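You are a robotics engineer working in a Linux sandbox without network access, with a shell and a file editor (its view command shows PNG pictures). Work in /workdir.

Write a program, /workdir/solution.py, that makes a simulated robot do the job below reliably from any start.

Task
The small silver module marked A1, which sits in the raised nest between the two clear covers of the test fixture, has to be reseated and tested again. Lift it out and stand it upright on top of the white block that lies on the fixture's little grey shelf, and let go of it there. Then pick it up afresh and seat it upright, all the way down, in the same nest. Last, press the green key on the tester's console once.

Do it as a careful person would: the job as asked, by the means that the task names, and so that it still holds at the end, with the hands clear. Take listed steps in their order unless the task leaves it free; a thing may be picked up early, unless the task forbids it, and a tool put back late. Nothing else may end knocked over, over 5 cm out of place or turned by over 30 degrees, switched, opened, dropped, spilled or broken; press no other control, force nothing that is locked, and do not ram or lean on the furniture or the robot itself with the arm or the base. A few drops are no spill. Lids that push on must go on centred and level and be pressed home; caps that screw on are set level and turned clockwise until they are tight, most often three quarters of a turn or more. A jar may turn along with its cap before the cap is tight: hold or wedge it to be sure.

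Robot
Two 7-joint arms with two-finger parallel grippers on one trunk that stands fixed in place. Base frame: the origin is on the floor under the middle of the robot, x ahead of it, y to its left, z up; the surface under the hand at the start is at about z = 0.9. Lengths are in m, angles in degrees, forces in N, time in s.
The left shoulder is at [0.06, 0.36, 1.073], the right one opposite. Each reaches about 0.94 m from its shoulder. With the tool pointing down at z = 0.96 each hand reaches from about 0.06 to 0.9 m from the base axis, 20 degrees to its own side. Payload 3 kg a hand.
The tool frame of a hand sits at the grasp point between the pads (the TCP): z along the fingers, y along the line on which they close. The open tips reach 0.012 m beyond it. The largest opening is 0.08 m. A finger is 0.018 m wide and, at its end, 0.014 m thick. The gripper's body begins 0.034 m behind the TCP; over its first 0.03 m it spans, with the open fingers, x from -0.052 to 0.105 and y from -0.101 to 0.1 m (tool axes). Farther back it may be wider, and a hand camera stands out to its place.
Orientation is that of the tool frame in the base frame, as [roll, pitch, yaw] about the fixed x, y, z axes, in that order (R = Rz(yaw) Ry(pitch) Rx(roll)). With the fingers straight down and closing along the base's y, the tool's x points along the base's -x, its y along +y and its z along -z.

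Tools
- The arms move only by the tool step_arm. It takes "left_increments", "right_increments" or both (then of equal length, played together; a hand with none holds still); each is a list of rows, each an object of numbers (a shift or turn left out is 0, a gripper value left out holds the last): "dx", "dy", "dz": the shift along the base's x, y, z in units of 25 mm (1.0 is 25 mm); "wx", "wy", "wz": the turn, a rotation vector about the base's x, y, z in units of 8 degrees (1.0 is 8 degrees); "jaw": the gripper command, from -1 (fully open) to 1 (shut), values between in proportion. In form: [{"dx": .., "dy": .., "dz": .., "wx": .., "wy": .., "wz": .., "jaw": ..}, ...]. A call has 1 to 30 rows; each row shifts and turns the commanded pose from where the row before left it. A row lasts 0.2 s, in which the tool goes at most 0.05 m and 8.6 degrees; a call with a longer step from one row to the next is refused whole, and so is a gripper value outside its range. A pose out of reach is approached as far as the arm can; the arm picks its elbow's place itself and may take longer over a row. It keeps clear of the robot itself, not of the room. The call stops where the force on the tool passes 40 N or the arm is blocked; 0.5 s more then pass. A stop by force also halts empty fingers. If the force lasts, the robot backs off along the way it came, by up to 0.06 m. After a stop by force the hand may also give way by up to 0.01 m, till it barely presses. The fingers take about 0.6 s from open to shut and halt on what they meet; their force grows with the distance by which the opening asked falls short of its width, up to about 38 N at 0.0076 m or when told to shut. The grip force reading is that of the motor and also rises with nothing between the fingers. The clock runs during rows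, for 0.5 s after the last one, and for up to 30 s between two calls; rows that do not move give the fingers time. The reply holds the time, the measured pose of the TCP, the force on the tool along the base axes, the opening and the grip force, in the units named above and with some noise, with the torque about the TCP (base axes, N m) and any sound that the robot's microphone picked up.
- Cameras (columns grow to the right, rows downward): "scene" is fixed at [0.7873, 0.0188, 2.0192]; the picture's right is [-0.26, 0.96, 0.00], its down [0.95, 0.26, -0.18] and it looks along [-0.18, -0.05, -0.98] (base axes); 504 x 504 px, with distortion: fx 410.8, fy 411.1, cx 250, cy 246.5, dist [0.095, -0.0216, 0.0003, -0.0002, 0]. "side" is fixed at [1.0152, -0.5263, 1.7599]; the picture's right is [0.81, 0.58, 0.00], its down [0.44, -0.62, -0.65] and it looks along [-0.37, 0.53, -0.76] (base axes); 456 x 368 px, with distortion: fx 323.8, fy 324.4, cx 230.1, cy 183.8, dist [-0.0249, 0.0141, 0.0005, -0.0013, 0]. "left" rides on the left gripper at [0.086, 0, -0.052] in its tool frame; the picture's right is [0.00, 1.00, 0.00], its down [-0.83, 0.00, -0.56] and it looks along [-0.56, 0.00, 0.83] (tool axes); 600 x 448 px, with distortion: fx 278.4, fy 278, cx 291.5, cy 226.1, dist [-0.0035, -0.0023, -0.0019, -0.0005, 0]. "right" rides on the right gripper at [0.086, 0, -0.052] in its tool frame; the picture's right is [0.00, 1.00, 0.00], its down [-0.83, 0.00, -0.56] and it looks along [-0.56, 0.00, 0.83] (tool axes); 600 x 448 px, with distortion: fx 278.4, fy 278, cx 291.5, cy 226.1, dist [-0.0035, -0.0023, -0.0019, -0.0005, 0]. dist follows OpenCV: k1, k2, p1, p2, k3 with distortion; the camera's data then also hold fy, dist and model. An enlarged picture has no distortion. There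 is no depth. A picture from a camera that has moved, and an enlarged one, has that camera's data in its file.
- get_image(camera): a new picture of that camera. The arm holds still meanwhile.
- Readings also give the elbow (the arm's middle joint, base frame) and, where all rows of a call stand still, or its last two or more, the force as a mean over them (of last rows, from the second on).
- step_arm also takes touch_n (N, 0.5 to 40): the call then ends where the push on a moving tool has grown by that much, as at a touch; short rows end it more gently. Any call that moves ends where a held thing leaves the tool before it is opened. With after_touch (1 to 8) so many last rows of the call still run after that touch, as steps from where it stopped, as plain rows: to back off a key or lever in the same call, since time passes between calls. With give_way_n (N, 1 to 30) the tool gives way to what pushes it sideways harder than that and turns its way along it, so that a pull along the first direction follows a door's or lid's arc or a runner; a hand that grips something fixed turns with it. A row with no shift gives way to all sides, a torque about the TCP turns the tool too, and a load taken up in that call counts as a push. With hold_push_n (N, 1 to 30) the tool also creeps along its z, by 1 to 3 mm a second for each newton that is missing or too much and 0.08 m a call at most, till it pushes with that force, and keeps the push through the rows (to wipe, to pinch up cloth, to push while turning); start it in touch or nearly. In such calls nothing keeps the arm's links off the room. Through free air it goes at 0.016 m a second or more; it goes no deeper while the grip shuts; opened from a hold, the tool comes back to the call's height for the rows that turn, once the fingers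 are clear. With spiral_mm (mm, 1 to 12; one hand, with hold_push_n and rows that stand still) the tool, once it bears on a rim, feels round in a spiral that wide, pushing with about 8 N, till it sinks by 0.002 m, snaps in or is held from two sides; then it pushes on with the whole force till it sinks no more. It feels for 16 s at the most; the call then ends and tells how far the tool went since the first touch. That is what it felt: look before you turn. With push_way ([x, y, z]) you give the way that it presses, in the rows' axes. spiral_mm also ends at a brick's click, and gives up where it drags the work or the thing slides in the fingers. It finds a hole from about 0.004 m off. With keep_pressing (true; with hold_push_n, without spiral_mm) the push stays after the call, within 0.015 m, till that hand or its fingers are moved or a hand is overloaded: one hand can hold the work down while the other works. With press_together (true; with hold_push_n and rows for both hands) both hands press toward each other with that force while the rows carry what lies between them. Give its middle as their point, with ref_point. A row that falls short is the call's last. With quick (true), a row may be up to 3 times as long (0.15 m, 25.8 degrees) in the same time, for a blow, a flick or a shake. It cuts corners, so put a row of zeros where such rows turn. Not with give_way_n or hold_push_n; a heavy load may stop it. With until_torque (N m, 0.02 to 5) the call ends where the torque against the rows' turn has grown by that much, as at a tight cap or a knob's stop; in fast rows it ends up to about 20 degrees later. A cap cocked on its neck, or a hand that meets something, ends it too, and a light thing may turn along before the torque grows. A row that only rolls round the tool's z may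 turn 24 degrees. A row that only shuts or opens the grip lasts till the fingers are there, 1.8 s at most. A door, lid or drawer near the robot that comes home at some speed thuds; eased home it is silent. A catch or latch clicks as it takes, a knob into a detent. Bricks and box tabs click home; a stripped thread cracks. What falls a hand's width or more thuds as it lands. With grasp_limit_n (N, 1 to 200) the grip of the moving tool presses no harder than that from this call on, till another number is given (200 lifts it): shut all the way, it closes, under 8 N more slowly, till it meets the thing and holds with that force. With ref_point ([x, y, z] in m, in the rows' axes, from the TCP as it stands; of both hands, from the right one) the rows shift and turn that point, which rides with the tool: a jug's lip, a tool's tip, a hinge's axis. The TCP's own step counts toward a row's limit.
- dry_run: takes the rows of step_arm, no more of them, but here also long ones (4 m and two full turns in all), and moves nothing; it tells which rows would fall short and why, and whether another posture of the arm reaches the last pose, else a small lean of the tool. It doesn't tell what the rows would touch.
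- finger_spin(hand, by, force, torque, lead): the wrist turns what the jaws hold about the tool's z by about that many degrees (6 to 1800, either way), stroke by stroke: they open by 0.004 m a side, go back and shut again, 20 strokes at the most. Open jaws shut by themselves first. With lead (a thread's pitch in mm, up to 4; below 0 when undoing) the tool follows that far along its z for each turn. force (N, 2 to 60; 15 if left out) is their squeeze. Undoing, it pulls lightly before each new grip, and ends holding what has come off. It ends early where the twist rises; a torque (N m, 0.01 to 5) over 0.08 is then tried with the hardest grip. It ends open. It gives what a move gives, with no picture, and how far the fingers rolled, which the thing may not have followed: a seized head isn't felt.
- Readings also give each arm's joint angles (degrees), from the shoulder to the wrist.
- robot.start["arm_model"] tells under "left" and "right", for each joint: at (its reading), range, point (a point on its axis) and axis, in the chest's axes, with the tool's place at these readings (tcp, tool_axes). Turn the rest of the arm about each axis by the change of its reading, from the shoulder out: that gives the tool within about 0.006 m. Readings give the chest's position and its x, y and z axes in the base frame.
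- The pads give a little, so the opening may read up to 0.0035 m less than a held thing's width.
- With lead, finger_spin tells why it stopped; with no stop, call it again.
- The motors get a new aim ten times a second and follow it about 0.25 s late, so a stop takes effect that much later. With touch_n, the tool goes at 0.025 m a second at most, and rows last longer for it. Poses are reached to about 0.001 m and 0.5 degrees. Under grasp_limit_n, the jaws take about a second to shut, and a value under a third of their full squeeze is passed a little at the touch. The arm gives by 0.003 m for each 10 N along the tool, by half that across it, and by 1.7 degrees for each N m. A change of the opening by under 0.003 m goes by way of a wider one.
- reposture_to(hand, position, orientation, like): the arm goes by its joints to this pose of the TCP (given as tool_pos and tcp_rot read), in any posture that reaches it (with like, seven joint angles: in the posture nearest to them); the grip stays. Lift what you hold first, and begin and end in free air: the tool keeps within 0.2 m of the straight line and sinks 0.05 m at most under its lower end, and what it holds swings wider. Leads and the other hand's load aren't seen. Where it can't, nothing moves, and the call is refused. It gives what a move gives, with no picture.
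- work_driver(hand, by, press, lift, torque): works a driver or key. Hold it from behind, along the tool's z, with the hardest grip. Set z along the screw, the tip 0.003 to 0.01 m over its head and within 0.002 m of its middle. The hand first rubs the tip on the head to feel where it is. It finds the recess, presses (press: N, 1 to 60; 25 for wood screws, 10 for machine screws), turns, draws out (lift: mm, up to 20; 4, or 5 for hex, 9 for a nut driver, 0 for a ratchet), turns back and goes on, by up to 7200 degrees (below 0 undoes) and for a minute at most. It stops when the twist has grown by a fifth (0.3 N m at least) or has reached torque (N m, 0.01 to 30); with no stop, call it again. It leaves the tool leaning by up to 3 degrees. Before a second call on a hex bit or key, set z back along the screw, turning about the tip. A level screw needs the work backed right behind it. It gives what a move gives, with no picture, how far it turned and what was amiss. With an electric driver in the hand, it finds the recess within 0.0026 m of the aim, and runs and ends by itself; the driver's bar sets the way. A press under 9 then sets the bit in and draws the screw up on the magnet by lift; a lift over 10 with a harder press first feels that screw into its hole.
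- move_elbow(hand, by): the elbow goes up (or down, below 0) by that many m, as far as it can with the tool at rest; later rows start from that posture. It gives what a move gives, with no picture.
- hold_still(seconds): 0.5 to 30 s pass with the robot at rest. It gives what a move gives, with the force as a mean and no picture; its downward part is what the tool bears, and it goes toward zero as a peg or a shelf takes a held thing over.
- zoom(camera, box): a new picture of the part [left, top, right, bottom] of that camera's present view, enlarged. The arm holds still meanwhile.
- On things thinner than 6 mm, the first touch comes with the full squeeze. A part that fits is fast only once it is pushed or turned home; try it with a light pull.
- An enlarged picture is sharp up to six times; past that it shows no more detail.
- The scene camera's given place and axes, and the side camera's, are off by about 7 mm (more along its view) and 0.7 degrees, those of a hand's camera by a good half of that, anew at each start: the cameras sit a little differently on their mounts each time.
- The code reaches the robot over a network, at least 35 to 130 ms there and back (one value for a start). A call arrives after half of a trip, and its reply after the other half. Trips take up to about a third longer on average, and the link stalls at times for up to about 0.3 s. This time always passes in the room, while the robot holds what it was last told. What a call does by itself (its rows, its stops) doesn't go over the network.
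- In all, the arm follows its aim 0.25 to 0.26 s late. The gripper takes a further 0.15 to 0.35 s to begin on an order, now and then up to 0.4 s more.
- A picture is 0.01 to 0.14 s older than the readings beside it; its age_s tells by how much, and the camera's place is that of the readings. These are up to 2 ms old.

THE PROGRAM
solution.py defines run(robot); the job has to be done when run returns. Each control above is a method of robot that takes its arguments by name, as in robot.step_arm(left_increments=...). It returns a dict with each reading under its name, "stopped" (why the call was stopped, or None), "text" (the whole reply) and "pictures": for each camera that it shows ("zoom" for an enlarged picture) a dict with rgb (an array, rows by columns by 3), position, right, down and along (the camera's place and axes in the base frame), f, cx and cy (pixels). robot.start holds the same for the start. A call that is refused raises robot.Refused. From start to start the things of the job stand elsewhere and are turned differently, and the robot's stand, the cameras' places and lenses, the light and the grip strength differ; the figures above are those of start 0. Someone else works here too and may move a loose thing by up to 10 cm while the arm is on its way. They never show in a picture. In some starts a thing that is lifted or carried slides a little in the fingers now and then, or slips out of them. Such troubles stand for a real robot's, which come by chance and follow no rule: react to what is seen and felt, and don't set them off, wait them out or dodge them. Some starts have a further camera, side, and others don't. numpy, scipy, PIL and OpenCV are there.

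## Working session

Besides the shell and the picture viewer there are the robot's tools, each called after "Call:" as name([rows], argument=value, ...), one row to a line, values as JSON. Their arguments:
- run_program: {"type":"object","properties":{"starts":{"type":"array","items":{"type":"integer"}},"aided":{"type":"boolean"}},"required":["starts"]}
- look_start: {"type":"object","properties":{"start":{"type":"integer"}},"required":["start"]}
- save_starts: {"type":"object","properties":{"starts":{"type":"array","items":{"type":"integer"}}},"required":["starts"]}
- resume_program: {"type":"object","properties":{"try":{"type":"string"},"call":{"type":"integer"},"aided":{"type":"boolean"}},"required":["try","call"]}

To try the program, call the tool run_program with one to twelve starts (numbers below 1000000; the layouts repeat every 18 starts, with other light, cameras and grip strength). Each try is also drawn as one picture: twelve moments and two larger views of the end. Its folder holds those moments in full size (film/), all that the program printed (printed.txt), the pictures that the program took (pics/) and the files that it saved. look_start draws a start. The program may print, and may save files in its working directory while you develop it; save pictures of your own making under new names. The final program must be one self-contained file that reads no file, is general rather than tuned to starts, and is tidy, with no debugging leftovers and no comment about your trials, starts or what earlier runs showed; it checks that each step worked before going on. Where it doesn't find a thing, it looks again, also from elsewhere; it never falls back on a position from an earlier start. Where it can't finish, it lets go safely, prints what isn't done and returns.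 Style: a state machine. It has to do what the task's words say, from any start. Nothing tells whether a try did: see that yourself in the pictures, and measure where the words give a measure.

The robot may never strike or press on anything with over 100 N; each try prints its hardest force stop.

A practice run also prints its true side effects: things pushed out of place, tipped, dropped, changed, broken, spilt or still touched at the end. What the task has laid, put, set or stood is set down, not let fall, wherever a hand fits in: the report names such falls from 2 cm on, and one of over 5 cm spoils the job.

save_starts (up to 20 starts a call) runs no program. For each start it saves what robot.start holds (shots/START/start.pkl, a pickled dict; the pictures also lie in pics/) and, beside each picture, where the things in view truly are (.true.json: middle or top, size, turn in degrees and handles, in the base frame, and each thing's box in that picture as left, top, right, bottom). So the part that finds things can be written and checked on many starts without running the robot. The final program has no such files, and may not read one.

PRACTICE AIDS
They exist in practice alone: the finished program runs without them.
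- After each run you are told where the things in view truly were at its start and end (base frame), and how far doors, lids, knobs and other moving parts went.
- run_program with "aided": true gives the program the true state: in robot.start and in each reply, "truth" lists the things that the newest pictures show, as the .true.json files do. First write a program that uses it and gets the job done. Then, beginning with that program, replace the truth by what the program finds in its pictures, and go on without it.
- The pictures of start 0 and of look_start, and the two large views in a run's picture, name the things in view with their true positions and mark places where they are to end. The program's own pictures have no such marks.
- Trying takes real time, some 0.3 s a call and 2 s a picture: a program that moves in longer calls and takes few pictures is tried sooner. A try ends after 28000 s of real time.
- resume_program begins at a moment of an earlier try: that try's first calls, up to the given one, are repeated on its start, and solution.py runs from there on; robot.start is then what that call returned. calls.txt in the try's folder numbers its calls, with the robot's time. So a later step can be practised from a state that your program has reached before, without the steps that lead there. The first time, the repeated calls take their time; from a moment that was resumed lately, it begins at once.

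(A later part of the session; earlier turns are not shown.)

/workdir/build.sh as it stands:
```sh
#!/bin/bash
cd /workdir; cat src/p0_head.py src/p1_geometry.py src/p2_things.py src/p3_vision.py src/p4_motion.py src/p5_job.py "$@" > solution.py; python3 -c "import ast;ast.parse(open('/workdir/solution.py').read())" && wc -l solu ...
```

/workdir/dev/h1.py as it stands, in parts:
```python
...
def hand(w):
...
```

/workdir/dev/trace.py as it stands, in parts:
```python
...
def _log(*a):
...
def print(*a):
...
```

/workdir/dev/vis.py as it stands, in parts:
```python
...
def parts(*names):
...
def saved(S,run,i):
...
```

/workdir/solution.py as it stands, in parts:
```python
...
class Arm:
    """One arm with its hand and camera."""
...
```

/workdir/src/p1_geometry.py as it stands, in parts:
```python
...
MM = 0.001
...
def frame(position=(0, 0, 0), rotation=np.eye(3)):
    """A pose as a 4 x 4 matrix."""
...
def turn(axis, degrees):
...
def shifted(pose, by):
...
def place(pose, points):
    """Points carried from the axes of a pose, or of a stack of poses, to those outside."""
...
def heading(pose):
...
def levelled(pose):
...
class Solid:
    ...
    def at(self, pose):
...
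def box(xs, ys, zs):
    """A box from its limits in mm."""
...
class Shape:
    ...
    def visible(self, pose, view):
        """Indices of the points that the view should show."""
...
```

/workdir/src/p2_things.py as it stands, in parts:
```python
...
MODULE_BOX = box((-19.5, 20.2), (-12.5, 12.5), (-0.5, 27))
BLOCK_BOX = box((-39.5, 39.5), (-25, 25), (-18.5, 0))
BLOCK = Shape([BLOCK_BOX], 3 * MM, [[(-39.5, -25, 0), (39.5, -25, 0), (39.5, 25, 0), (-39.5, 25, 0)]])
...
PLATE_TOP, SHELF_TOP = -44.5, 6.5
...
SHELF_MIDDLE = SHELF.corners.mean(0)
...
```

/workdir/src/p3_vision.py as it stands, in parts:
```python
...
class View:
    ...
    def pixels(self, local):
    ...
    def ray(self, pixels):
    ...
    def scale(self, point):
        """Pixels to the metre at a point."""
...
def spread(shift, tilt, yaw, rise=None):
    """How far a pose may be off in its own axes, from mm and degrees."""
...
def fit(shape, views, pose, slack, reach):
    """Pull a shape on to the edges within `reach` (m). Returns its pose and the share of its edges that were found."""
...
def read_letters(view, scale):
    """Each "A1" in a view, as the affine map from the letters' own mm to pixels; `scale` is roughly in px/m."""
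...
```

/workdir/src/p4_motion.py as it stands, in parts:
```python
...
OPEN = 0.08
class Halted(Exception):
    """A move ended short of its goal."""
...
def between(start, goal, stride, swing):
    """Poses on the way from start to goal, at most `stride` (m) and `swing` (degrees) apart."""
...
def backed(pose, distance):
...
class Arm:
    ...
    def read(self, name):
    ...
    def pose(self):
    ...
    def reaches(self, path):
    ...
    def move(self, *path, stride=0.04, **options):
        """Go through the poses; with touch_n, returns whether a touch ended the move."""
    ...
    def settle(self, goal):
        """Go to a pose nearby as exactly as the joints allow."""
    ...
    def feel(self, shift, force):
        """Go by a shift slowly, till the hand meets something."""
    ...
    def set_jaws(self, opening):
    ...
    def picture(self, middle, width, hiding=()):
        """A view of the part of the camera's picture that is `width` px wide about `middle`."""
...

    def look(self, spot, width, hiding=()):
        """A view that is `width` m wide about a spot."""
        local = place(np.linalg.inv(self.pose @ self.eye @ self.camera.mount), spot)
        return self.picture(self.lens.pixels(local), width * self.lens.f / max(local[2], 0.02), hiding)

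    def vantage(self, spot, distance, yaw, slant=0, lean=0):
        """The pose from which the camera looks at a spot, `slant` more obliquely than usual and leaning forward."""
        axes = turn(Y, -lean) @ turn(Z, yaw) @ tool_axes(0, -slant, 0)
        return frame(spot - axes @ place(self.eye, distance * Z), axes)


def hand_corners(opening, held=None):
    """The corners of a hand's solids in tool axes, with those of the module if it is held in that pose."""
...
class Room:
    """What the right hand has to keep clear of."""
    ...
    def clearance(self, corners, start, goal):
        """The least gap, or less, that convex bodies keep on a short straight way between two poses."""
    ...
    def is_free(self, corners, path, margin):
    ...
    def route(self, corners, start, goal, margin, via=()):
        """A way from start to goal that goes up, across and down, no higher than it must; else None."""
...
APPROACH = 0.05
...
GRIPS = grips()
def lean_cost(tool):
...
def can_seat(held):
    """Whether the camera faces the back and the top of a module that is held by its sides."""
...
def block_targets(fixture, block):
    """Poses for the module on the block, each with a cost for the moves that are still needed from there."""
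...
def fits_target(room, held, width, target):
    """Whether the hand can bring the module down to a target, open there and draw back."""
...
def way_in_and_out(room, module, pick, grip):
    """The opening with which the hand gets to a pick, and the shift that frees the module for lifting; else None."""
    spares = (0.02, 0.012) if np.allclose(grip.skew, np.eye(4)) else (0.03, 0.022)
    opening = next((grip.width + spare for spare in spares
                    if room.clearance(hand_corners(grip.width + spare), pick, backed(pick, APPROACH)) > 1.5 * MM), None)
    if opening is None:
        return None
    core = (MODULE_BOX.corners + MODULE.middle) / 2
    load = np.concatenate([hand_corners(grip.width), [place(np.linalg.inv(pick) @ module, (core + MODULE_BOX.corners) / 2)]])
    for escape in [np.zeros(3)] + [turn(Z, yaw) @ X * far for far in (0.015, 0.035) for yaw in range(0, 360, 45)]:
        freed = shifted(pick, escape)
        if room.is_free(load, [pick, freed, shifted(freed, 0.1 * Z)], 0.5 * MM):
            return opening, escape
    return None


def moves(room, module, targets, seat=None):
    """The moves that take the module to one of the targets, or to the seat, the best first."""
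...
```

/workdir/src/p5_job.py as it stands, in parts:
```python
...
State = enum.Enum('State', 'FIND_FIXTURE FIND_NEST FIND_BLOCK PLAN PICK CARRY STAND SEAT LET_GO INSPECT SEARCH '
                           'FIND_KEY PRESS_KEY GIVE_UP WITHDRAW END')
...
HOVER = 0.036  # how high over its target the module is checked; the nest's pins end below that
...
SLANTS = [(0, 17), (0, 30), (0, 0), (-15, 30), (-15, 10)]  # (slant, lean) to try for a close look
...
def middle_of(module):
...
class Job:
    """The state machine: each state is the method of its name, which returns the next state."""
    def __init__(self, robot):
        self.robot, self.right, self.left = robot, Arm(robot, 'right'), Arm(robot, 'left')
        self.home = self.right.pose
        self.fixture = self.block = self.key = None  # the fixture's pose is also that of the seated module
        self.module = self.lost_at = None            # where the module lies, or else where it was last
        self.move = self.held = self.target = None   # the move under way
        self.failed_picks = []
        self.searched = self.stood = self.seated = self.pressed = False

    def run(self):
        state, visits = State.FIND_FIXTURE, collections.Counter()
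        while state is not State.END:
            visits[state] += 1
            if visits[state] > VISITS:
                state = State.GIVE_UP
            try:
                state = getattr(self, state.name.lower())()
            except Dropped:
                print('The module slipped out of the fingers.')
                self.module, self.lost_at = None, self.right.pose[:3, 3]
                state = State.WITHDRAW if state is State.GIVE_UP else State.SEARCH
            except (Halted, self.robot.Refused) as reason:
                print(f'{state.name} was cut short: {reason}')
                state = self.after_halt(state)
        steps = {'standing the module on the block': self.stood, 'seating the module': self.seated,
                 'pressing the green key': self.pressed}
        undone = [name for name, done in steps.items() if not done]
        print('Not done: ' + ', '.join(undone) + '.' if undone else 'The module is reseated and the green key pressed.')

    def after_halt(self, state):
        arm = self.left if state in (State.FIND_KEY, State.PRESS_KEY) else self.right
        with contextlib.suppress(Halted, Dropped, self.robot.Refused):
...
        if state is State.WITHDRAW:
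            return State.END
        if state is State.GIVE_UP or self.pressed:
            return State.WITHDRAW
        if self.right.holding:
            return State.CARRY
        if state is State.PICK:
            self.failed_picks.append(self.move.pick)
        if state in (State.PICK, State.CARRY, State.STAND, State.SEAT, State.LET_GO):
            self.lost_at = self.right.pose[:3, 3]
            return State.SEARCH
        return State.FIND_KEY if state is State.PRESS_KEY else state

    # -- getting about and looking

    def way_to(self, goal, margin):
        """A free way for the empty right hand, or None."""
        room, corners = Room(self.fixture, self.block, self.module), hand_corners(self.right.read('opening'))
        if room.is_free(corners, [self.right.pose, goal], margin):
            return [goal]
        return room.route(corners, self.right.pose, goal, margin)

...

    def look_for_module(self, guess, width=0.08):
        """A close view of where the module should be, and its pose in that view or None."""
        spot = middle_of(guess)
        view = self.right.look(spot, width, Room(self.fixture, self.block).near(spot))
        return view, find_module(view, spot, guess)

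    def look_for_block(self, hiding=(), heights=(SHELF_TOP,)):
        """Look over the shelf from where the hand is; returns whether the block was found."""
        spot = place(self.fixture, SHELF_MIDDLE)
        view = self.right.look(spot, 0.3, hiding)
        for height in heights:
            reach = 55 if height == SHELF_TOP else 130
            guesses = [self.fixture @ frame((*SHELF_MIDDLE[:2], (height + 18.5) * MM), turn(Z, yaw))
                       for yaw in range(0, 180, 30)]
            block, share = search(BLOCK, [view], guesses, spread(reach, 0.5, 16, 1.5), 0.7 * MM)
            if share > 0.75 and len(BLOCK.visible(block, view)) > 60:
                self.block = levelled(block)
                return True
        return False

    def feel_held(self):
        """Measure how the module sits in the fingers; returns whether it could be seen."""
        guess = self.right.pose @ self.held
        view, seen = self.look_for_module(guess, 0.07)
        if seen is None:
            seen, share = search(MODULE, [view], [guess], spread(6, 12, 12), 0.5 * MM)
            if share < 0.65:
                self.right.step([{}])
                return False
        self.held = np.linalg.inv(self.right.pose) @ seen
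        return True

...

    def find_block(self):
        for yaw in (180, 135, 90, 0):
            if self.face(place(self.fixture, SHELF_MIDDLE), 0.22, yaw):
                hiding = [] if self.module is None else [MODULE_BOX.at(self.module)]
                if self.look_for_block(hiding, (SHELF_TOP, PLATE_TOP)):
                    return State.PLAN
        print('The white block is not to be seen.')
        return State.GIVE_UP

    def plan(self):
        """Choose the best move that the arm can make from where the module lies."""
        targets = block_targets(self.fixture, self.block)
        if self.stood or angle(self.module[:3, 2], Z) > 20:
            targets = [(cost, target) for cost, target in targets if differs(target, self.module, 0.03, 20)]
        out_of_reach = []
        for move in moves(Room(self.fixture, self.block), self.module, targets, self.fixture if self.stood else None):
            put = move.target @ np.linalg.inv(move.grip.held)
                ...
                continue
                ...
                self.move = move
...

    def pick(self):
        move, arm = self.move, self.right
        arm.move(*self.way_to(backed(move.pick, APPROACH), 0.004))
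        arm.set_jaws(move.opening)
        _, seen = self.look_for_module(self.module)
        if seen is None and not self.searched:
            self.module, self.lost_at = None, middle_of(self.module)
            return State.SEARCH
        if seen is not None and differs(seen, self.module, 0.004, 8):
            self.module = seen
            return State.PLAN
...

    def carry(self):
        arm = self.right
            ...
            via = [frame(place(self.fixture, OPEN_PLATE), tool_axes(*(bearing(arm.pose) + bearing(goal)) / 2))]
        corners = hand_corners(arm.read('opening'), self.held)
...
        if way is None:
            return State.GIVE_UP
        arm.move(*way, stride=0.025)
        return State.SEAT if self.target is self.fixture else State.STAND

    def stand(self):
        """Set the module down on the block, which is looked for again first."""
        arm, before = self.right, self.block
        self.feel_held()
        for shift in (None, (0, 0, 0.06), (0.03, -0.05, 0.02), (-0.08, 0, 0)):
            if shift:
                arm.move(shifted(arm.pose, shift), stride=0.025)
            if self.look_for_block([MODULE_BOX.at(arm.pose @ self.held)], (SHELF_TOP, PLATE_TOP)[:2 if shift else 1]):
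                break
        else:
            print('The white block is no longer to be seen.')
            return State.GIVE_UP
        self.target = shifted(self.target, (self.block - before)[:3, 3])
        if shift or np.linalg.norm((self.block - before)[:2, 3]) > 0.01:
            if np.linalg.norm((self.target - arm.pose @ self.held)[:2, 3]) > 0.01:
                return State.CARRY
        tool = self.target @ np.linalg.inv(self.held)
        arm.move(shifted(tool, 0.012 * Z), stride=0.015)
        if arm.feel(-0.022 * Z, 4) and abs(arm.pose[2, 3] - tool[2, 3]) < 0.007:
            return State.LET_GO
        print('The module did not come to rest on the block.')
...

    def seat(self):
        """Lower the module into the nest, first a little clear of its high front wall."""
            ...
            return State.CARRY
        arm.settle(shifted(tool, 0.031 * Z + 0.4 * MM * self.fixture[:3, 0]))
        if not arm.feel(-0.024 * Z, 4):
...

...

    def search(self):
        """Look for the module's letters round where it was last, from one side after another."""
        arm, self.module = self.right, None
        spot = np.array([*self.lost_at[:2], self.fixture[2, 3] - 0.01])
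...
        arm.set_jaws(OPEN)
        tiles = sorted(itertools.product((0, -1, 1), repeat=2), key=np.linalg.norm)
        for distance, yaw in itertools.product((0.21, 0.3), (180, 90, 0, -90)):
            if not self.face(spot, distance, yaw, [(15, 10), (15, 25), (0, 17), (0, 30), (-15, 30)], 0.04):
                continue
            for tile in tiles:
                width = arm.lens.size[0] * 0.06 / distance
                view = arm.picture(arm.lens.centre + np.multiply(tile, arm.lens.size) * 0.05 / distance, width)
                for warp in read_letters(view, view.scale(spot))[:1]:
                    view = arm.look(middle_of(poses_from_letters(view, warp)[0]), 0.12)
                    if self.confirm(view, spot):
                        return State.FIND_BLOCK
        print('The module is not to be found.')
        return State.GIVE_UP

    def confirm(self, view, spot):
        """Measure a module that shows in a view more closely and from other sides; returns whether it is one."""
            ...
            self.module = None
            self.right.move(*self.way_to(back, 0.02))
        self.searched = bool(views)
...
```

View /workdir/tmp/v3.png

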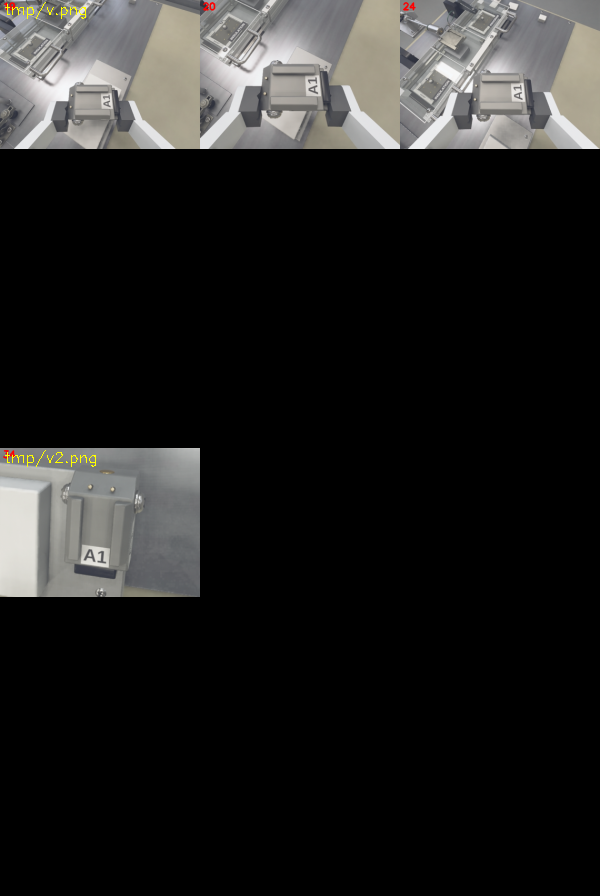

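```bash
cd /workdir && python3 - <<'EOF'
p='src/p5_job.py'; s=open(p).read()
def sub(a,b,new):
    global s
    i=s.index(a); j=s.index(b,i); s=s[:i]+new+s[j:]
def rep(a,b):
    global s
    assert a in s,a
    s=s.replace(a,b)
rep("        self.module = self.lost_at = None            # where the module lies, or else where it was last\n",
    "        self.module, self.trail = None, []           # where the module lies, and where it has been since its last pick\n")
rep("self.module, self.lost_at = None, self.right.pose[:3, 3]\n                state","self.trail.append(self.right.pose[:3, 3])\n                state")
sub("    def after_halt","    # -- getting about",'''    def after_halt(self, state):
        arm = self.left if state in (State.FIND_KEY, State.PRESS_KEY) else self.right
        with contextlib.suppress(Halted, Dropped, self.robot.Refused):
            arm.move(shifted(arm.pose, 0.03 * Z), stride=0.01)
        if state is State.WITHDRAW:
            return State.END
        if state is State.GIVE_UP or self.pressed:
            return State.WITHDRAW
        if self.right.holding:
            return State.FIND_BLOCK
        if state is State.PICK:
            self.failed_picks.append(self.move.pick)
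        if state in (State.PICK, State.CARRY, State.STAND, State.SEAT, State.LET_GO):
            return State.SEARCH
        return State.FIND_KEY if state is State.PRESS_KEY else state

''')
sub("    def way_to","    def look_for_module",'''    def hand(self):
        return hand_corners(self.right.read('opening'), self.held if self.right.holding else None)

    def way_to(self, goal, margin):
        """A free way for the right hand, or None."""
        room = Room(self.fixture, self.block, self.module)
        if room.is_free(self.hand(), [self.right.pose, goal], margin):
            return [goal]
        return room.route(self.hand(), self.right.pose, goal, margin)

    def go_to(self, goal, margin):
        way = self.way_to(goal, margin)
        if way is None:
            raise Halted('there is no free way')
        self.right.move(*way)

    def face(self, spot, distance, yaw, slants=SLANTS, margin=0.02):
        """Bring the right camera to look at a spot from one side; returns whether it could."""
        room = Room(self.fixture, self.block, self.module)
        for slant, lean in slants:
            goal = self.right.vantage(spot, distance, heading(self.fixture) + yaw, slant, lean)
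            way = room.clearance(self.hand(), goal, goal) > margin and self.way_to(goal, margin)
            if way and self.right.reaches(way):
                self.right.move(*way)
                return True
        return False

''')
sub("    def look_for_block","    def feel_held",'''    def look_over_shelf(self):
        module = self.right.pose @ self.held if self.right.holding else self.module
        return self.right.look(place(self.fixture, SHELF_MIDDLE), 0.3, [] if module is None else [MODULE_BOX.at(module)])

    def can_put(self, target):
        """Whether the arm can bring the module to a target with the grip that it has."""
        tool, width = target @ np.linalg.inv(self.held), self.right.read('opening')
        return (fits_target(Room(self.fixture, self.block), self.held, width, target)
                and self.right.reaches([shifted(tool, HOVER * Z), tool]))

    def aim_at_block(self):
        """Choose how to put the module on the block with the grip that the hand has."""
        costs = [(cost + lean_cost(target @ np.linalg.inv(self.held)), target)
                 for cost, target in block_targets(self.fixture, self.block)]
        for cost, target in sorted(costs, key=lambda entry: entry[0]):
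            if np.isfinite(cost) and self.can_put(target):
                self.target = target
                return State.CARRY
        print('The module cannot be put on the block with this grip.')
        return State.GIVE_UP

''')
rep("def feel_held","def measure_held"); rep("self.feel_held","self.measure_held")
sub("    def find_block","    def plan",'''    def find_block(self):
        """Look for the block on the shelf, and else on the plate round it."""
        for (height, reach), yaw in itertools.product(((SHELF_TOP, 55), (PLATE_TOP, 130)), (180, 135, 90, 0)):
            if self.face(place(self.fixture, SHELF_MIDDLE), 0.22, yaw):
                view, top = self.look_over_shelf(), (*SHELF_MIDDLE[:2], (height + BLOCK_HEIGHT) * MM)
                guesses = [self.fixture @ frame(top, turn(Z, degrees)) for degrees in range(0, 180, 30)]
                block, share = search(BLOCK, [view], guesses, spread(reach, 0.5, 16, 1.5), 0.7 * MM)
                if share > 0.82 and len(BLOCK.visible(block, view)) > 120:
                    self.block = levelled(block)
                    return self.aim_at_block() if self.right.holding else State.PLAN
        print('The white block is not to be seen.')
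        return State.GIVE_UP

''')
rep("""        arm.move(*self.way_to(backed(move.pick, APPROACH), 0.004))
""","""        self.trail = [middle_of(self.module)]
        self.go_to(backed(move.pick, APPROACH), 0.004)
""")
rep("""            self.module, self.lost_at = None, middle_of(self.module)
            return State.SEARCH
        if seen is not None""","""            return State.SEARCH
        if seen is not None""")
rep("""        self.module, self.lost_at = None, middle_of(self.module)
        return State.SEARCH

    def carry""","""        return State.SEARCH

    def carry""")
rep("""            self.module, self.lost_at = None, middle_of(self.module)
            return State.SEARCH""","""            self.trail = [middle_of(self.module)]
            return State.SEARCH""")
rep("""        corners = hand_corners(arm.read('opening'), self.held)
        way = Room(self.fixture, self.block).route(corners, arm.pose, goal, 0.008, via)
        if way is None:
            return State.GIVE_UP
""","""        way = Room(self.fixture, self.block).route(self.hand(), arm.pose, goal, 0.008, via)
        if way is None:
            raise Halted('there is no free way')
        self.trail += [pose[:3, 3] for a, b in zip(way, way[1:]) for pose in between(a, b, 0.03, 90)]
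""")
sub("    def stand","    def seat",'''    def stand(self):
        """Set the module down on the block, unless the block is seen to have gone from its place."""
        arm = self.right
        self.measure_held()
        view = self.look_over_shelf()
        _, share = fit(BLOCK, [view], self.block, spread(3, 0.5, 3, 1.5), 3 * MM)
        if share < 0.65 and len(BLOCK.visible(self.block, view)) > 120:
            print('The white block has been moved.')
            return State.FIND_BLOCK
        if not self.can_put(self.target):
            return self.aim_at_block()
        tool = self.target @ np.linalg.inv(self.held)
        arm.move(shifted(tool, HOVER * 0.7 * Z), shifted(tool, 0.012 * Z), stride=0.015)
        if arm.feel(-0.02 * Z, 4) and abs(arm.pose[2, 3] - tool[2, 3]) < 0.007:
            return State.LET_GO
        print('The module did not come to rest on the block.')
        arm.move(shifted(tool, HOVER * Z), stride=0.015)
        return State.FIND_BLOCK

''')
sub("        seen = self.measure_held()","        arm.settle(shifted(tool, 0.031",'''        if not (self.measure_held() and can_seat(self.held) and self.can_put(self.fixture)):
            print('The module has to be gripped anew before it can be seated.')
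            return self.aim_at_block()
        tool = self.fixture @ np.linalg.inv(self.held)
''')
sub("    def search(self)","    def confirm",'''    def search(self):
        """Look for the module's letters along its trail and then farther out, from one side after another."""
        arm, self.module = self.right, None
        arm.move(shifted(arm.pose, 0.04 * Z), stride=0.02)
        arm.set_jaws(OPEN)
        grid = place(self.fixture, list(itertools.product(np.arange(-4, 2) * 0.09, np.arange(-3, 4) * 0.09, [-0.015])))
        away = np.linalg.norm((grid[:, None] - self.trail)[..., :2], axis=2).min(1)
        for (reach, slant), yaw in itertools.product(((0.1, 0), (0.22, 0), (0.15, 25)), (180, 90, 0, -90)):
            spots = grid[np.argsort(away)[:max((away < reach).sum(), 4)]]
            if not self.face(spots.mean(0), 0.28, yaw, [(slant, 17), (slant, 30), (slant - 15, 40)], 0.04):
                continue
            for spot in filter(arm.sees, spots):
                view = arm.look(spot, 0.15)
                for warp in read_letters(view, view.scale(spot))[:1]:
                    middle = view.pose[:3, 3] + view.ray(warp[:, 2]) * view.f / view.scale(spot)
                    if self.confirm(arm.look(middle, 0.11), middle):
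                        return State.FIND_BLOCK
        print('The module is not to be found.')
        return State.GIVE_UP

''')
rep("            self.right.move(*self.way_to(back, 0.02))","            self.go_to(back, 0.02)")
open(p,'w').write(s)

p='src/p4_motion.py'; s=open(p).read()
sub("    def look(self","    def vantage",'''    def before_camera(self, spot):
        return place(np.linalg.inv(self.pose @ self.eye @ self.camera.mount), spot)

    def sees(self, spot):
        return (np.abs(self.lens.pixels(self.before_camera(spot)) / self.lens.size - 0.5) < 0.55).all()

    def look(self, spot, width, hiding=()):
        """A view that is `width` m wide about a spot."""
        local = self.before_camera(spot)
        return self.picture(self.lens.pixels(local), width * self.lens.f / max(local[2], 0.02), hiding)

''')
rep("""    if opening is None:
        return None
""","""    if opening is None or room.clearance(np.hstack([hand_corners(opening), hand_corners(grip.width)]), pick, pick) < MM:
        return None
""")
open(p,'w').write(s)
p='src/p2_things.py'; s=open(p).read()
rep("BLOCK_BOX = box((-39.5, 39.5), (-25, 25), (-18.5, 0))","BLOCK_HEIGHT = 18.5\nBLOCK_BOX = box((-39.5, 39.5), (-25, 25), (-BLOCK_HEIGHT, 0))")
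open(p,'w').write(s)
EOF
grep -n "lost_at" src/*.py; cat > dev/t13.py <<'EOF'
import sys; sys.path.insert(0,'/workdir/dev')
from vis import *
S=parts('p0_head','p1_geometry','p2_things','p3_vision','p4_motion')
true=S.frame([.6492,-.1797,.969],S.turn(S.Z,90))
for run,ids,T in (('011_start0',(5,34,35,43,40),true),('014_start0',(19,20,24),S.frame([.649,-.1793,.9722],S.turn(S.Z,90)))):
  for i in ids:
    v=saved(S,run,i); out=[]
    for d in (0,.01,.03):
        G=S.shifted(T,[0,-d,0]); _,s=S.fit(S.BLOCK,[v],G,S.spread(3,.5,3,1.5),.003); out.append((round(s,2),len(S.BLOCK.visible(G,v))))
    print(run,i,out)
fx=S.frame([.848,-.329,.9476]); bl=S.frame([.649,-.179,.9725],S.turn(S.Z,90)); room=S.Room(fx,bl)
for dz in (0,2,4,8,-2):
    held=S.frame([0,0,dz/1000])@S.GRIPS[0].held
    tool=fx@np.linalg.inv(held)
    print(dz,S.fits_target(room,held,.0243,fx),room.clearance(S.hand_corners(.0243),tool,S.shifted(tool,[0,0,.05])),room.clearance(S.hand_corners(.0403),tool,S.backed(tool,.05)))
print(next(S.moves(room,fx,S.block_targets(fx,bl))).cost)
EOF
python3 dev/t13.py
```

```text
011_start0 5 [(0.97, 242), (0.59, 239), (0.66, 242)]
011_start0 34 [(0.92, 211), (0.44, 213), (0.33, 209)]
011_start0 35 [(0.93, 248), (0.53, 246), (0.61, 243)]
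011_start0 43 [(0.94, 211), (0.45, 213), (0.33, 207)]
011_start0 40 [(0.95, 271), (0.54, 251), (0.55, 248)]
014_start0 19 [(0.96, 91), (0.37, 134), (0.42, 134)]
014_start0 20 [(0.97, 67), (0.38, 78), (0.79, 83)]
014_start0 24 [(0.97, 53), (0.3, 84), (0.26, 124)]
0 True 0.0025434356336409003 0.0025434356336409003
2 True 0.0044560451455649686 0.0044560451455649686
4 True 0.006368654657489148 0.006368654657489148
8 True 0.007549552556086692 0.007549552556086692
-2 True 0.00063082612171661 0.00063082612171661
3.160556828855235
```

```bash
cd /workdir && sed -i 's/if share < 0.65 and len(BLOCK.visible(self.block, view)) > 120/if share < 0.78 and len(BLOCK.visible(self.block, view)) > 120/' src/p5_job.py && cat > dev/drop.py <<'EOF'


# ---- development only: let the module go somewhere on a carry
_rng=np.random.default_rng(int(_time.time()*1000)%100000)
_D=dict(left=3,n=0,armed=False)
_carry=Job.carry
def _carry2(self):
    _D['n']+=1; _D['armed']=_D['left']>0 and _rng.uniform()<0.7
    try: return _carry(self)
    finally: _D['armed']=False
Job.carry=_carry2
_step3=Arm.step
def _step4(self,rows,**k):
    if _D['armed'] and self.holding:
        _D['armed']=False; _D['left']-=1; i=max(0,int(_rng.uniform(0,0.95)*(len(rows)-2))-1)
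        rows=[dict(r) for r in rows]+[{},{},{}]; rows[i]['jaw']=1-2*(self.read('opening')+0.006)/0.08; rows[i+4]['jaw']=1.0
        _log('PRINT forced drop in carry',_D['n'],'row',i,'of',len(rows)-5)
        _step3(self,rows,**k); self.holding=False; raise Dropped
    return _step3(self,rows,**k)
Arm.step=_step4
EOF
./build.sh dev/trace.py dev/drop.py; python3 -m pyflakes solution.py 2>/dev/null | head
```

```text
1269 solution.py
```

Call:
run_program(starts=[0,5,17,11,7,1])

```text
start 0: the program ran to its end; ended at 90 s after 53 calls; force stops 0; side effects: module tipped; small silver module was let fall 3 cm into its place; picture: runs/015_start0/film.png
truly, at the start (base frame, m): small silver module middle [0.848, -0.329, 0.96], turned 90.0 degrees; white setting block middle [0.649, -0.179, 0.964], turned 90.0 degrees; green test key middle [0.792, 0.315, 0.963], slid to -0.0 (shut 0.0, open 0.004); small silver module middle [0.647, 0.218, 0.918], turned 87.0 degrees; small silver module middle [0.647, 0.273, 0.918], turned 89.0 degrees
truly, at the end (base frame, m): small silver module middle [0.794, -0.305, 0.959], turned -2.0 degrees; white setting block middle [0.649, -0.179, 0.964], turned 90.0 degrees; green test key middle [0.792, 0.315, 0.963], slid to -0.0 (shut 0.0, open 0.004); small silver module middle [0.647, 0.383, 0.918], turned 93.0 degrees; small silver module middle [0.647, 0.328, 0.918], turned 91.0 degrees; small silver module middle [0.647, 0.273, 0.918], turned 89.0 degrees; small silver module middle [0.707, 0.328, 0.918], turned 92.0 degrees; black module tray middle [0.677, 0.3, 0.906], turned 90.0 degrees; small silver module middle [0.647, 0.218, 0.918], turned 87.0 degrees; green circuit board middle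 [0.648, 0.481, 0.91], turned 93.0 degrees; small silver module middle [0.707, 0.273, 0.918], turned 90.0 degrees; blue program key middle [0.792, 0.263, 0.963], slid to -0.0 (shut 0.0, open 0.004); small silver module middle [0.707, 0.218, 0.918], turned 88.0 degrees; yellow insulation key middle [0.792, 0.211, 0.963], slid to -0.0 (shut 0.0, open 0.004); green circuit board middle [0.648, 0.555, 0.91], turned 94.0 degrees; blue board tray middle [0.677, 0.555, 0.904], turned 90.0 degrees
truly, parts that move: green test key slides from 0 (shut) to 4 (open) mm: -0 at the start, -0 to -0 on the way, -0 at the end; blue program key slides from 0 (shut) to 4 (open) mm: -0 at the start, -0 to -0 on the way, -0 at the end; yellow insulation key slides from 0 (shut) to 4 (open) mm: -0 at the start, -0 to -0 on the way, -0 at the end; insulation test cover turns from 0 (shut) to 100 (open) degrees: -0 at the start, -0 to -0 on the way, -0 at the end; programming cover turns from 0 (shut) to 100 (open) degrees: -0 at the start, -0 to -0 on the way, -0 at the end; test probe slides from 0 (shut) to 12 (open) mm: -0 at the start, -0 to -0 on the way, -0 at the end; right clamp bar turns from -3 (shut) to 90 (open) degrees: -1 at the start, -1 to -1 on the way, -1 at the end; right clamp lever turns from 0 (shut) to 59 (open) degrees: -0 at the start, -0 to -0 on the way, -0 at the end
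The module slipped out of the fingers.
The hand cannot get at the module where it lies.
Not done: standing the module on the block, seating the module, pressing the green key.

start 5: the program ran to its end; ended at 262 s after 148 calls; force stops 0; side effects: none; picture: runs/015_start5/film.png
truly, at the start (base frame, m): small silver module middle [0.898, -0.329, 0.96], turned 90.0 degrees; white setting block middle [0.698, -0.171, 0.964], turned 3.0 degrees; green test key middle [0.842, 0.315, 0.963], slid to -0.0 (shut 0.0, open 0.004); right clamp lever middle [0.815, -0.08, 0.957], turned to -0.0 degrees (shut 0.0, open 59.0); right clamp bar middle [0.815, -0.104, 0.917], turned to -1.0 degrees (shut -3.0, open 90.0); small silver module middle [0.681, 0.273, 0.918], turned 89.0 degrees; small silver module middle [0.681, 0.328, 0.918], turned 91.0 degrees; small silver module middle [0.681, 0.218, 0.918], turned 87.0 degrees; small silver module middle [0.681, 0.383, 0.918], turned 93.0 degrees; insulation test cover middle [0.885, -0.226, 0.932], turned to -0.0 degrees (shut 0.0, open 100.0)
truly, at the end (base frame, m): small silver module middle [0.897, -0.329, 0.96], turned 90.0 degrees; white setting block middle [0.698, -0.171, 0.964], turned 3.0 degrees; green test key middle [0.842, 0.315, 0.963], slid to -0.0 (shut 0.0, open 0.004); small silver module middle [0.681, 0.383, 0.918], turned 93.0 degrees; small silver module middle [0.681, 0.328, 0.918], turned 91.0 degrees; small silver module middle [0.681, 0.273, 0.918], turned 89.0 degrees; small silver module middle [0.681, 0.218, 0.918], turned 87.0 degrees; small silver module middle [0.741, 0.328, 0.918], turned 92.0 degrees; black module tray middle [0.711, 0.3, 0.906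], turned 90.0 degrees; green circuit board middle [0.682, 0.481, 0.91], turned 93.0 degrees; small silver module middle [0.741, 0.273, 0.918], turned 90.0 degrees; right clamp lever middle [0.815, -0.08, 0.957], turned to -0.0 degrees (shut 0.0, open 59.0); small silver module middle [0.741, 0.218, 0.918], turned 88.0 degrees; green circuit board middle [0.682, 0.555, 0.91], turned 94.0 degrees; blue program key middle [0.842, 0.263, 0.963], slid to -0.0 (shut 0.0, open 0.004); right clamp bar middle [0.815, -0.104, 0.917], turned to -1.0 degrees (shut -3.0, open 90.0)
truly, parts that move: green test key slides from 0 (shut) to 4 (open) mm: -0 at the start, -0 to 4 on the way, -0 at the end; right clamp lever turns from 0 (shut) to 59 (open) degrees: -0 at the start, -0 to -0 on the way, -0 at the end; right clamp bar turns from -3 (shut) to 90 (open) degrees: -1 at the start, -1 to -1 on the way, -1 at the end; insulation test cover turns from 0 (shut) to 100 (open) degrees: -0 at the start, -0 to -0 on the way, -0 at the end; blue program key slides from 0 (shut) to 4 (open) mm: -0 at the start, -0 to -0 on the way, -0 at the end; programming cover turns from 0 (shut) to 100 (open) degrees: -0 at the start, -0 to -0 on the way, -0 at the end; test probe slides from 0 (shut) to 12 (open) mm: -0 at the start, -0 to -0 on the way, -0 at the end; left clamp bar turns from -3 (shut) to 90 (open) degrees: -1.7 at the start, -1.7 to -1.7 on the way, -1.7 at the end
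The module slipped out of the fingers.
The module slipped out of the fingers.
The module slipped out of the fingers.
The module is reseated and the green key pressed.

start 17: the program ran to its end; ended at 137 s after 80 calls; force stops 0; side effects: module was dropped, not set down; picture: runs/015_start17/film.png
truly, at the start (base frame, m): small silver module middle [0.848, -0.279, 0.96], turned 90.0 degrees; white setting block middle [0.645, -0.151, 0.964], turned 92.0 degrees; green test key middle [0.792, 0.365, 0.963], slid to -0.0 (shut 0.0, open 0.004); small silver module middle [0.655, 0.323, 0.918], turned 89.0 degrees; small silver module middle [0.655, 0.268, 0.918], turned 87.0 degrees; small silver module middle [0.655, 0.378, 0.918], turned 91.0 degrees; small silver module middle [0.655, 0.433, 0.918], turned 93.0 degrees; small silver module middle [0.715, 0.323, 0.918], turned 90.0 degrees; small silver module middle [0.715, 0.268, 0.918], turned 88.0 degrees; black module tray middle [0.685, 0.35, 0.906], turned 90.0 degrees; blue program key middle [0.792, 0.313, 0.963], slid to -0.0 (shut 0.0, open 0.004); yellow insulation key middle [0.792, 0.261, 0.963], slid to -0.0 (shut 0.0, open 0.004); small silver module middle [0.715, 0.378, 0.918], turned 92.0 degrees; white reset key middle [0.792, 0.209, 0.963], slid to -0.0 (shut 0.0, open 0.004); red emergency stop middle [0.797, 0.144, 0.986], slid to 0.0 (shut 0.0, open 0.008); test voltage dial middle [0.858, 0.286, 0.965], turned to 45.0 degrees (shut 0.0, open 90.0)
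truly, at the end (base frame, m): small silver module middle [0.689, -0.147, 0.916], turned 105.0 degrees; white setting block middle [0.645, -0.151, 0.964], turned 92.0 degrees; green test key middle [0.792, 0.365, 0.963], slid to -0.0 (shut 0.0, open 0.004); small silver module middle [0.655, 0.378, 0.918], turned 91.0 degrees; small silver module middle [0.655, 0.323, 0.918], turned 89.0 degrees; small silver module middle [0.655, 0.433, 0.918], turned 93.0 degrees; small silver module middle [0.655, 0.268, 0.918], turned 87.0 degrees; black module tray middle [0.685, 0.35, 0.906], turned 90.0 degrees; small silver module middle [0.715, 0.378, 0.918], turned 92.0 degrees; small silver module middle [0.715, 0.323, 0.918], turned 90.0 degrees; blue program key middle [0.792, 0.313, 0.963], slid to -0.0 (shut 0.0, open 0.004); small silver module middle [0.715, 0.268, 0.918], turned 88.0 degrees; yellow insulation key middle [0.792, 0.261, 0.963], slid to -0.0 (shut 0.0, open 0.004); green circuit board middle [0.656, 0.531, 0.91], turned 93.0 degrees; white reset key middle [0.792, 0.209, 0.963], slid to -0.0 (shut 0.0, open 0.004); main switch middle [0.858, 0.358, 0.965], turned to 90.0 degrees (shut 0.0, open 90.0)
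truly, parts that move: green test key slides from 0 (shut) to 4 (open) mm: -0 at the start, -0 to -0 on the way, -0 at the end; blue program key slides from 0 (shut) to 4 (open) mm: -0 at the start, -0 to -0 on the way, -0 at the end; yellow insulation key slides from 0 (shut) to 4 (open) mm: -0 at the start, -0 to -0 on the way, -0 at the end; white reset key slides from 0 (shut) to 4 (open) mm: -0 at the start, -0 to -0 on the way, -0 at the end; red emergency stop slides from 0 (shut) to 8 (open) mm: 0 at the start, 0 to 0 on the way, 0 at the end; test voltage dial turns from 0 (shut) to 90 (open) degrees: 45 at the start, 45 to 45 on the way, 45 at the end; main switch turns from 0 (shut) to 90 (open) degrees: 90 at the start, 90 to 90 on the way, 90 at the end; insulation test cover turns from 0 (shut) to 100 (open) degrees: -0 at the start, -0 to -0 on the way, -0 at the end
The module slipped out of the fingers.
The module slipped out of the fingers.
The hand cannot get at the module where it lies.
Not done: standing the module on the block, seating the module, pressing the green key.

start 11: the program ran to its end; ended at 234 s after 147 calls; force stops 0; side effects: module tipped; module was dropped, not set down; picture: runs/015_start11/film.png
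truly, at the start (base frame, m): small silver module middle [0.898, -0.329, 0.96], turned 90.0 degrees; white setting block middle [0.699, -0.179, 0.964], turned 90.0 degrees; green test key middle [0.842, 0.315, 0.963], slid to -0.0 (shut 0.0, open 0.004); small silver module middle [0.655, 0.244, 0.918], turned 89.0 degrees; small silver module middle [0.655, 0.299, 0.918], turned 91.0 degrees; small silver module middle [0.655, 0.189, 0.918], turned 87.0 degrees; small silver module middle [0.655, 0.354, 0.918], turned 93.0 degrees; black module tray middle [0.685, 0.271, 0.906], turned 90.0 degrees; small silver module middle [0.715, 0.244, 0.918], turned 90.0 degrees; small silver module middle [0.715, 0.299, 0.918], turned 92.0 degrees; small silver module middle [0.715, 0.189, 0.918], turned 88.0 degrees; right clamp lever middle [0.815, -0.08, 0.957], turned to -0.0 degrees (shut 0.0, open 59.0); green circuit board middle [0.656, 0.452, 0.91], turned 93.0 degrees
truly, at the end (base frame, m): small silver module middle [0.682, -0.34, 0.922], turned -105.0 degrees; white setting block middle [0.699, -0.179, 0.964], turned 90.0 degrees; green test key middle [0.842, 0.315, 0.963], slid to -0.0 (shut 0.0, open 0.004); small silver module middle [0.655, 0.354, 0.918], turned 93.0 degrees; small silver module middle [0.655, 0.299, 0.918], turned 91.0 degrees; small silver module middle [0.655, 0.244, 0.918], turned 89.0 degrees; green circuit board middle [0.656, 0.452, 0.91], turned 93.0 degrees; small silver module middle [0.715, 0.299, 0.918], turned 92.0 degrees; black module tray middle [0.685, 0.271, 0.906], turned 90.0 degrees; small silver module middle [0.655, 0.189, 0.918], turned 87.0 degrees; small silver module middle [0.715, 0.244, 0.918], turned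 90.0 degrees; green circuit board middle [0.656, 0.526, 0.91], turned 94.0 degrees; blue board tray middle [0.685, 0.526, 0.904], turned 90.0 degrees; small silver module middle [0.715, 0.189, 0.918], turned 88.0 degrees; green circuit board middle [0.714, 0.526, 0.91], turned 91.0 degrees; blue program key middle [0.842, 0.263, 0.963], slid to -0.0 (shut 0.0, open 0.004)
truly, parts that move: green test key slides from 0 (shut) to 4 (open) mm: -0 at the start, -0 to -0 on the way, -0 at the end; right clamp lever turns from 0 (shut) to 59 (open) degrees: -0 at the start, -0 to -0 on the way, -0 at the end; blue program key slides from 0 (shut) to 4 (open) mm: -0 at the start, -0 to -0 on the way, -0 at the end; insulation test cover turns from 0 (shut) to 100 (open) degrees: -0 at the start, -0 to -0 on the way, -0 at the end; programming cover turns from 0 (shut) to 100 (open) degrees: -0 at the start, -0 to -0 on the way, -0 at the end; test probe slides from 0 (shut) to 12 (open) mm: -0 at the start, -0 to -0 on the way, -0 at the end; right clamp bar turns from -3 (shut) to 90 (open) degrees: -1 at the start, -1 to -1 on the way, -1 at the end; left clamp bar turns from -3 (shut) to 90 (open) degrees: -1.7 at the start, -1.7 to -1.7 on the way, -1.7 at the end
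The module slipped out of the fingers.
The module slipped out of the fingers.
The module slipped out of the fingers.
The module is not to be found.
Not done: seating the module, pressing the green key.

start 7: the program ran to its end; ended at 214 s after 135 calls; force stops 0; side effects: none; picture: runs/015_start7/film.png
truly, at the start (base frame, m): small silver module middle [0.848, -0.329, 0.96], turned 90.0 degrees; white setting block middle [0.65, -0.193, 0.964], turned 77.0 degrees; green test key middle [0.792, 0.315, 0.963], slid to -0.0 (shut 0.0, open 0.004); small silver module middle [0.605, 0.353, 0.918], turned 93.0 degrees; small silver module middle [0.605, 0.298, 0.918], turned 91.0 degrees; small silver module middle [0.605, 0.243, 0.918], turned 89.0 degrees; small silver module middle [0.665, 0.298, 0.918], turned 92.0 degrees; small silver module middle [0.665, 0.243, 0.918], turned 90.0 degrees; black module tray middle [0.635, 0.271, 0.906], turned 90.0 degrees; small silver module middle [0.605, 0.188, 0.918], turned 87.0 degrees; blue program key middle [0.792, 0.263, 0.963], slid to -0.0 (shut 0.0, open 0.004); green circuit board middle [0.606, 0.452, 0.91], turned 93.0 degrees; small silver module middle [0.665, 0.188, 0.918], turned 88.0 degrees; yellow insulation key middle [0.792, 0.211, 0.963], slid to -0.0 (shut 0.0, open 0.004); right clamp lever middle [0.765, -0.08, 0.957], turned to -0.0 degrees (shut 0.0, open 59.0); green circuit board middle [0.606, 0.526, 0.91], turned 94.0 degrees
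truly, at the end (base frame, m): small silver module middle [0.847, -0.329, 0.96], turned 90.0 degrees; white setting block middle [0.65, -0.193, 0.964], turned 77.0 degrees; green test key middle [0.792, 0.315, 0.963], slid to -0.0 (shut 0.0, open 0.004); small silver module middle [0.605, 0.353, 0.918], turned 93.0 degrees; small silver module middle [0.605, 0.298, 0.918], turned 91.0 degrees; green circuit board middle [0.606, 0.452, 0.91], turned 93.0 degrees; small silver module middle [0.605, 0.243, 0.918], turned 89.0 degrees; small silver module middle [0.665, 0.298, 0.918], turned 92.0 degrees; black module tray middle [0.635, 0.271, 0.906], turned 90.0 degrees; small silver module middle [0.665, 0.243, 0.918], turned 90.0 degrees; small silver module middle [0.605, 0.188, 0.918], turned 87.0 degrees; green circuit board middle [0.606, 0.526, 0.91], turned 94.0 degrees; right clamp lever middle [0.765, -0.08, 0.957], turned to -0.0 degrees (shut 0.0, open 59.0); blue program key middle [0.792, 0.263, 0.963], slid to -0.0 (shut 0.0, open 0.004); small silver module middle [0.665, 0.188, 0.918], turned 88.0 degrees; blue board tray middle [0.635, 0.526, 0.904], turned 90.0 degrees
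truly, parts that move: green test key slides from 0 (shut) to 4 (open) mm: -0 at the start, -0 to 4 on the way, -0 at the end; blue program key slides from 0 (shut) to 4 (open) mm: -0 at the start, -0 to -0 on the way, -0 at the end; yellow insulation key slides from 0 (shut) to 4 (open) mm: -0 at the start, -0 to -0 on the way, -0 at the end; right clamp lever turns from 0 (shut) to 59 (open) degrees: -0 at the start, -0 to -0 on the way, -0 at the end; insulation test cover turns from 0 (shut) to 100 (open) degrees: -0 at the start, -0 to -0 on the way, -0 at the end; programming cover turns from 0 (shut) to 100 (open) degrees: -0 at the start, -0 to -0 on the way, -0 at the end; test probe slides from 0 (shut) to 12 (open) mm: -0 at the start, -0 to -0 on the way, -0 at the end; right clamp bar turns from -3 (shut) to 90 (open) degrees: -1 at the start, -1 to -1 on the way, -1 at the end
The module slipped out of the fingers.
The module slipped out of the fingers.
The module is reseated and the green key pressed.

start 1: the program ran to its end; ended at 228 s after 140 calls; force stops 0; side effects: module tipped; module was dropped, not set down; small silver module was let fall 9 cm into its place; picture: runs/015_start1/film.png
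truly, at the start (base frame, m): small silver module middle [0.848, -0.329, 0.96], turned 90.0 degrees; white setting block middle [0.649, -0.179, 0.964], turned 90.0 degrees; green test key middle [0.792, 0.315, 0.963], slid to -0.0 (shut 0.0, open 0.004); small silver module middle [0.605, 0.362, 0.918], turned 93.0 degrees; small silver module middle [0.605, 0.307, 0.918], turned 91.0 degrees; small silver module middle [0.665, 0.307, 0.918], turned 92.0 degrees; small silver module middle [0.605, 0.252, 0.918], turned 89.0 degrees; blue program key middle [0.792, 0.263, 0.963], slid to -0.0 (shut 0.0, open 0.004); small silver module middle [0.665, 0.252, 0.918], turned 90.0 degrees; black module tray middle [0.635, 0.279, 0.906], turned 90.0 degrees; small silver module middle [0.605, 0.197, 0.918], turned 87.0 degrees; green circuit board middle [0.606, 0.46, 0.91], turned 93.0 degrees; yellow insulation key middle [0.792, 0.211, 0.963], slid to -0.0 (shut 0.0, open 0.004); small silver module middle [0.665, 0.197, 0.918], turned 88.0 degrees; main switch middle [0.858, 0.308, 0.965], turned to 90.0 degrees (shut 0.0, open 90.0); white reset key middle [0.792, 0.159, 0.963], slid to -0.0 (shut 0.0, open 0.004)
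truly, at the end (base frame, m): small silver module middle [0.634, -0.392, 0.92], turned 45.0 degrees; white setting block middle [0.649, -0.179, 0.964], turned 90.0 degrees; green test key middle [0.792, 0.315, 0.963], slid to -0.0 (shut 0.0, open 0.004); small silver module middle [0.605, 0.362, 0.918], turned 93.0 degrees; small silver module middle [0.605, 0.307, 0.918], turned 91.0 degrees; small silver module middle [0.605, 0.252, 0.918], turned 89.0 degrees; small silver module middle [0.665, 0.307, 0.918], turned 92.0 degrees; green circuit board middle [0.606, 0.46, 0.91], turned 93.0 degrees; black module tray middle [0.635, 0.279, 0.906], turned 90.0 degrees; small silver module middle [0.665, 0.252, 0.918], turned 90.0 degrees; small silver module middle [0.605, 0.197, 0.918], turned 87.0 degrees; blue program key middle [0.792, 0.263, 0.963], slid to -0.0 (shut 0.0, open 0.004); green circuit board middle [0.606, 0.534, 0.91], turned 94.0 degrees; small silver module middle [0.665, 0.197, 0.918], turned 88.0 degrees; blue board tray middle [0.635, 0.534, 0.904], turned 90.0 degrees; green circuit board middle [0.664, 0.534, 0.91], turned 91.0 degrees
truly, parts that move: green test key slides from 0 (shut) to 4 (open) mm: -0 at the start, -0 to -0 on the way, -0 at the end; blue program key slides from 0 (shut) to 4 (open) mm: -0 at the start, -0 to -0 on the way, -0 at the end; yellow insulation key slides from 0 (shut) to 4 (open) mm: -0 at the start, -0 to -0 on the way, -0 at the end; main switch turns from 0 (shut) to 90 (open) degrees: 90 at the start, 90 to 90 on the way, 90 at the end; white reset key slides from 0 (shut) to 4 (open) mm: -0 at the start, -0 to -0 on the way, -0 at the end; insulation test cover turns from 0 (shut) to 100 (open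) degrees: -0 at the start, -0 to -0 on the way, -0 at the end; programming cover turns from 0 (shut) to 100 (open) degrees: -0 at the start, -0 to -0 on the way, -0 at the end; test probe slides from 0 (shut) to 12 (open) mm: -0 at the start, -0 to -0 on the way, -0 at the end
The module slipped out of the fingers.
The module slipped out of the fingers.
solution.py:1225: UserWarning: Gimbal lock detected. Setting third angle to zero since it is not possible to uniquely determine all angles.
  extra={'find_fixture':lambda:_show(self.fixture),'find_nest':lambda:_show(self.fixture)+' mount '+_show(self.right.camera.mount),'find_block':lambda:_show(self.block),
The module slipped out of the fingers.
The hand cannot get at the module where it lies.
Not done: seating the module, pressing the green key.
```

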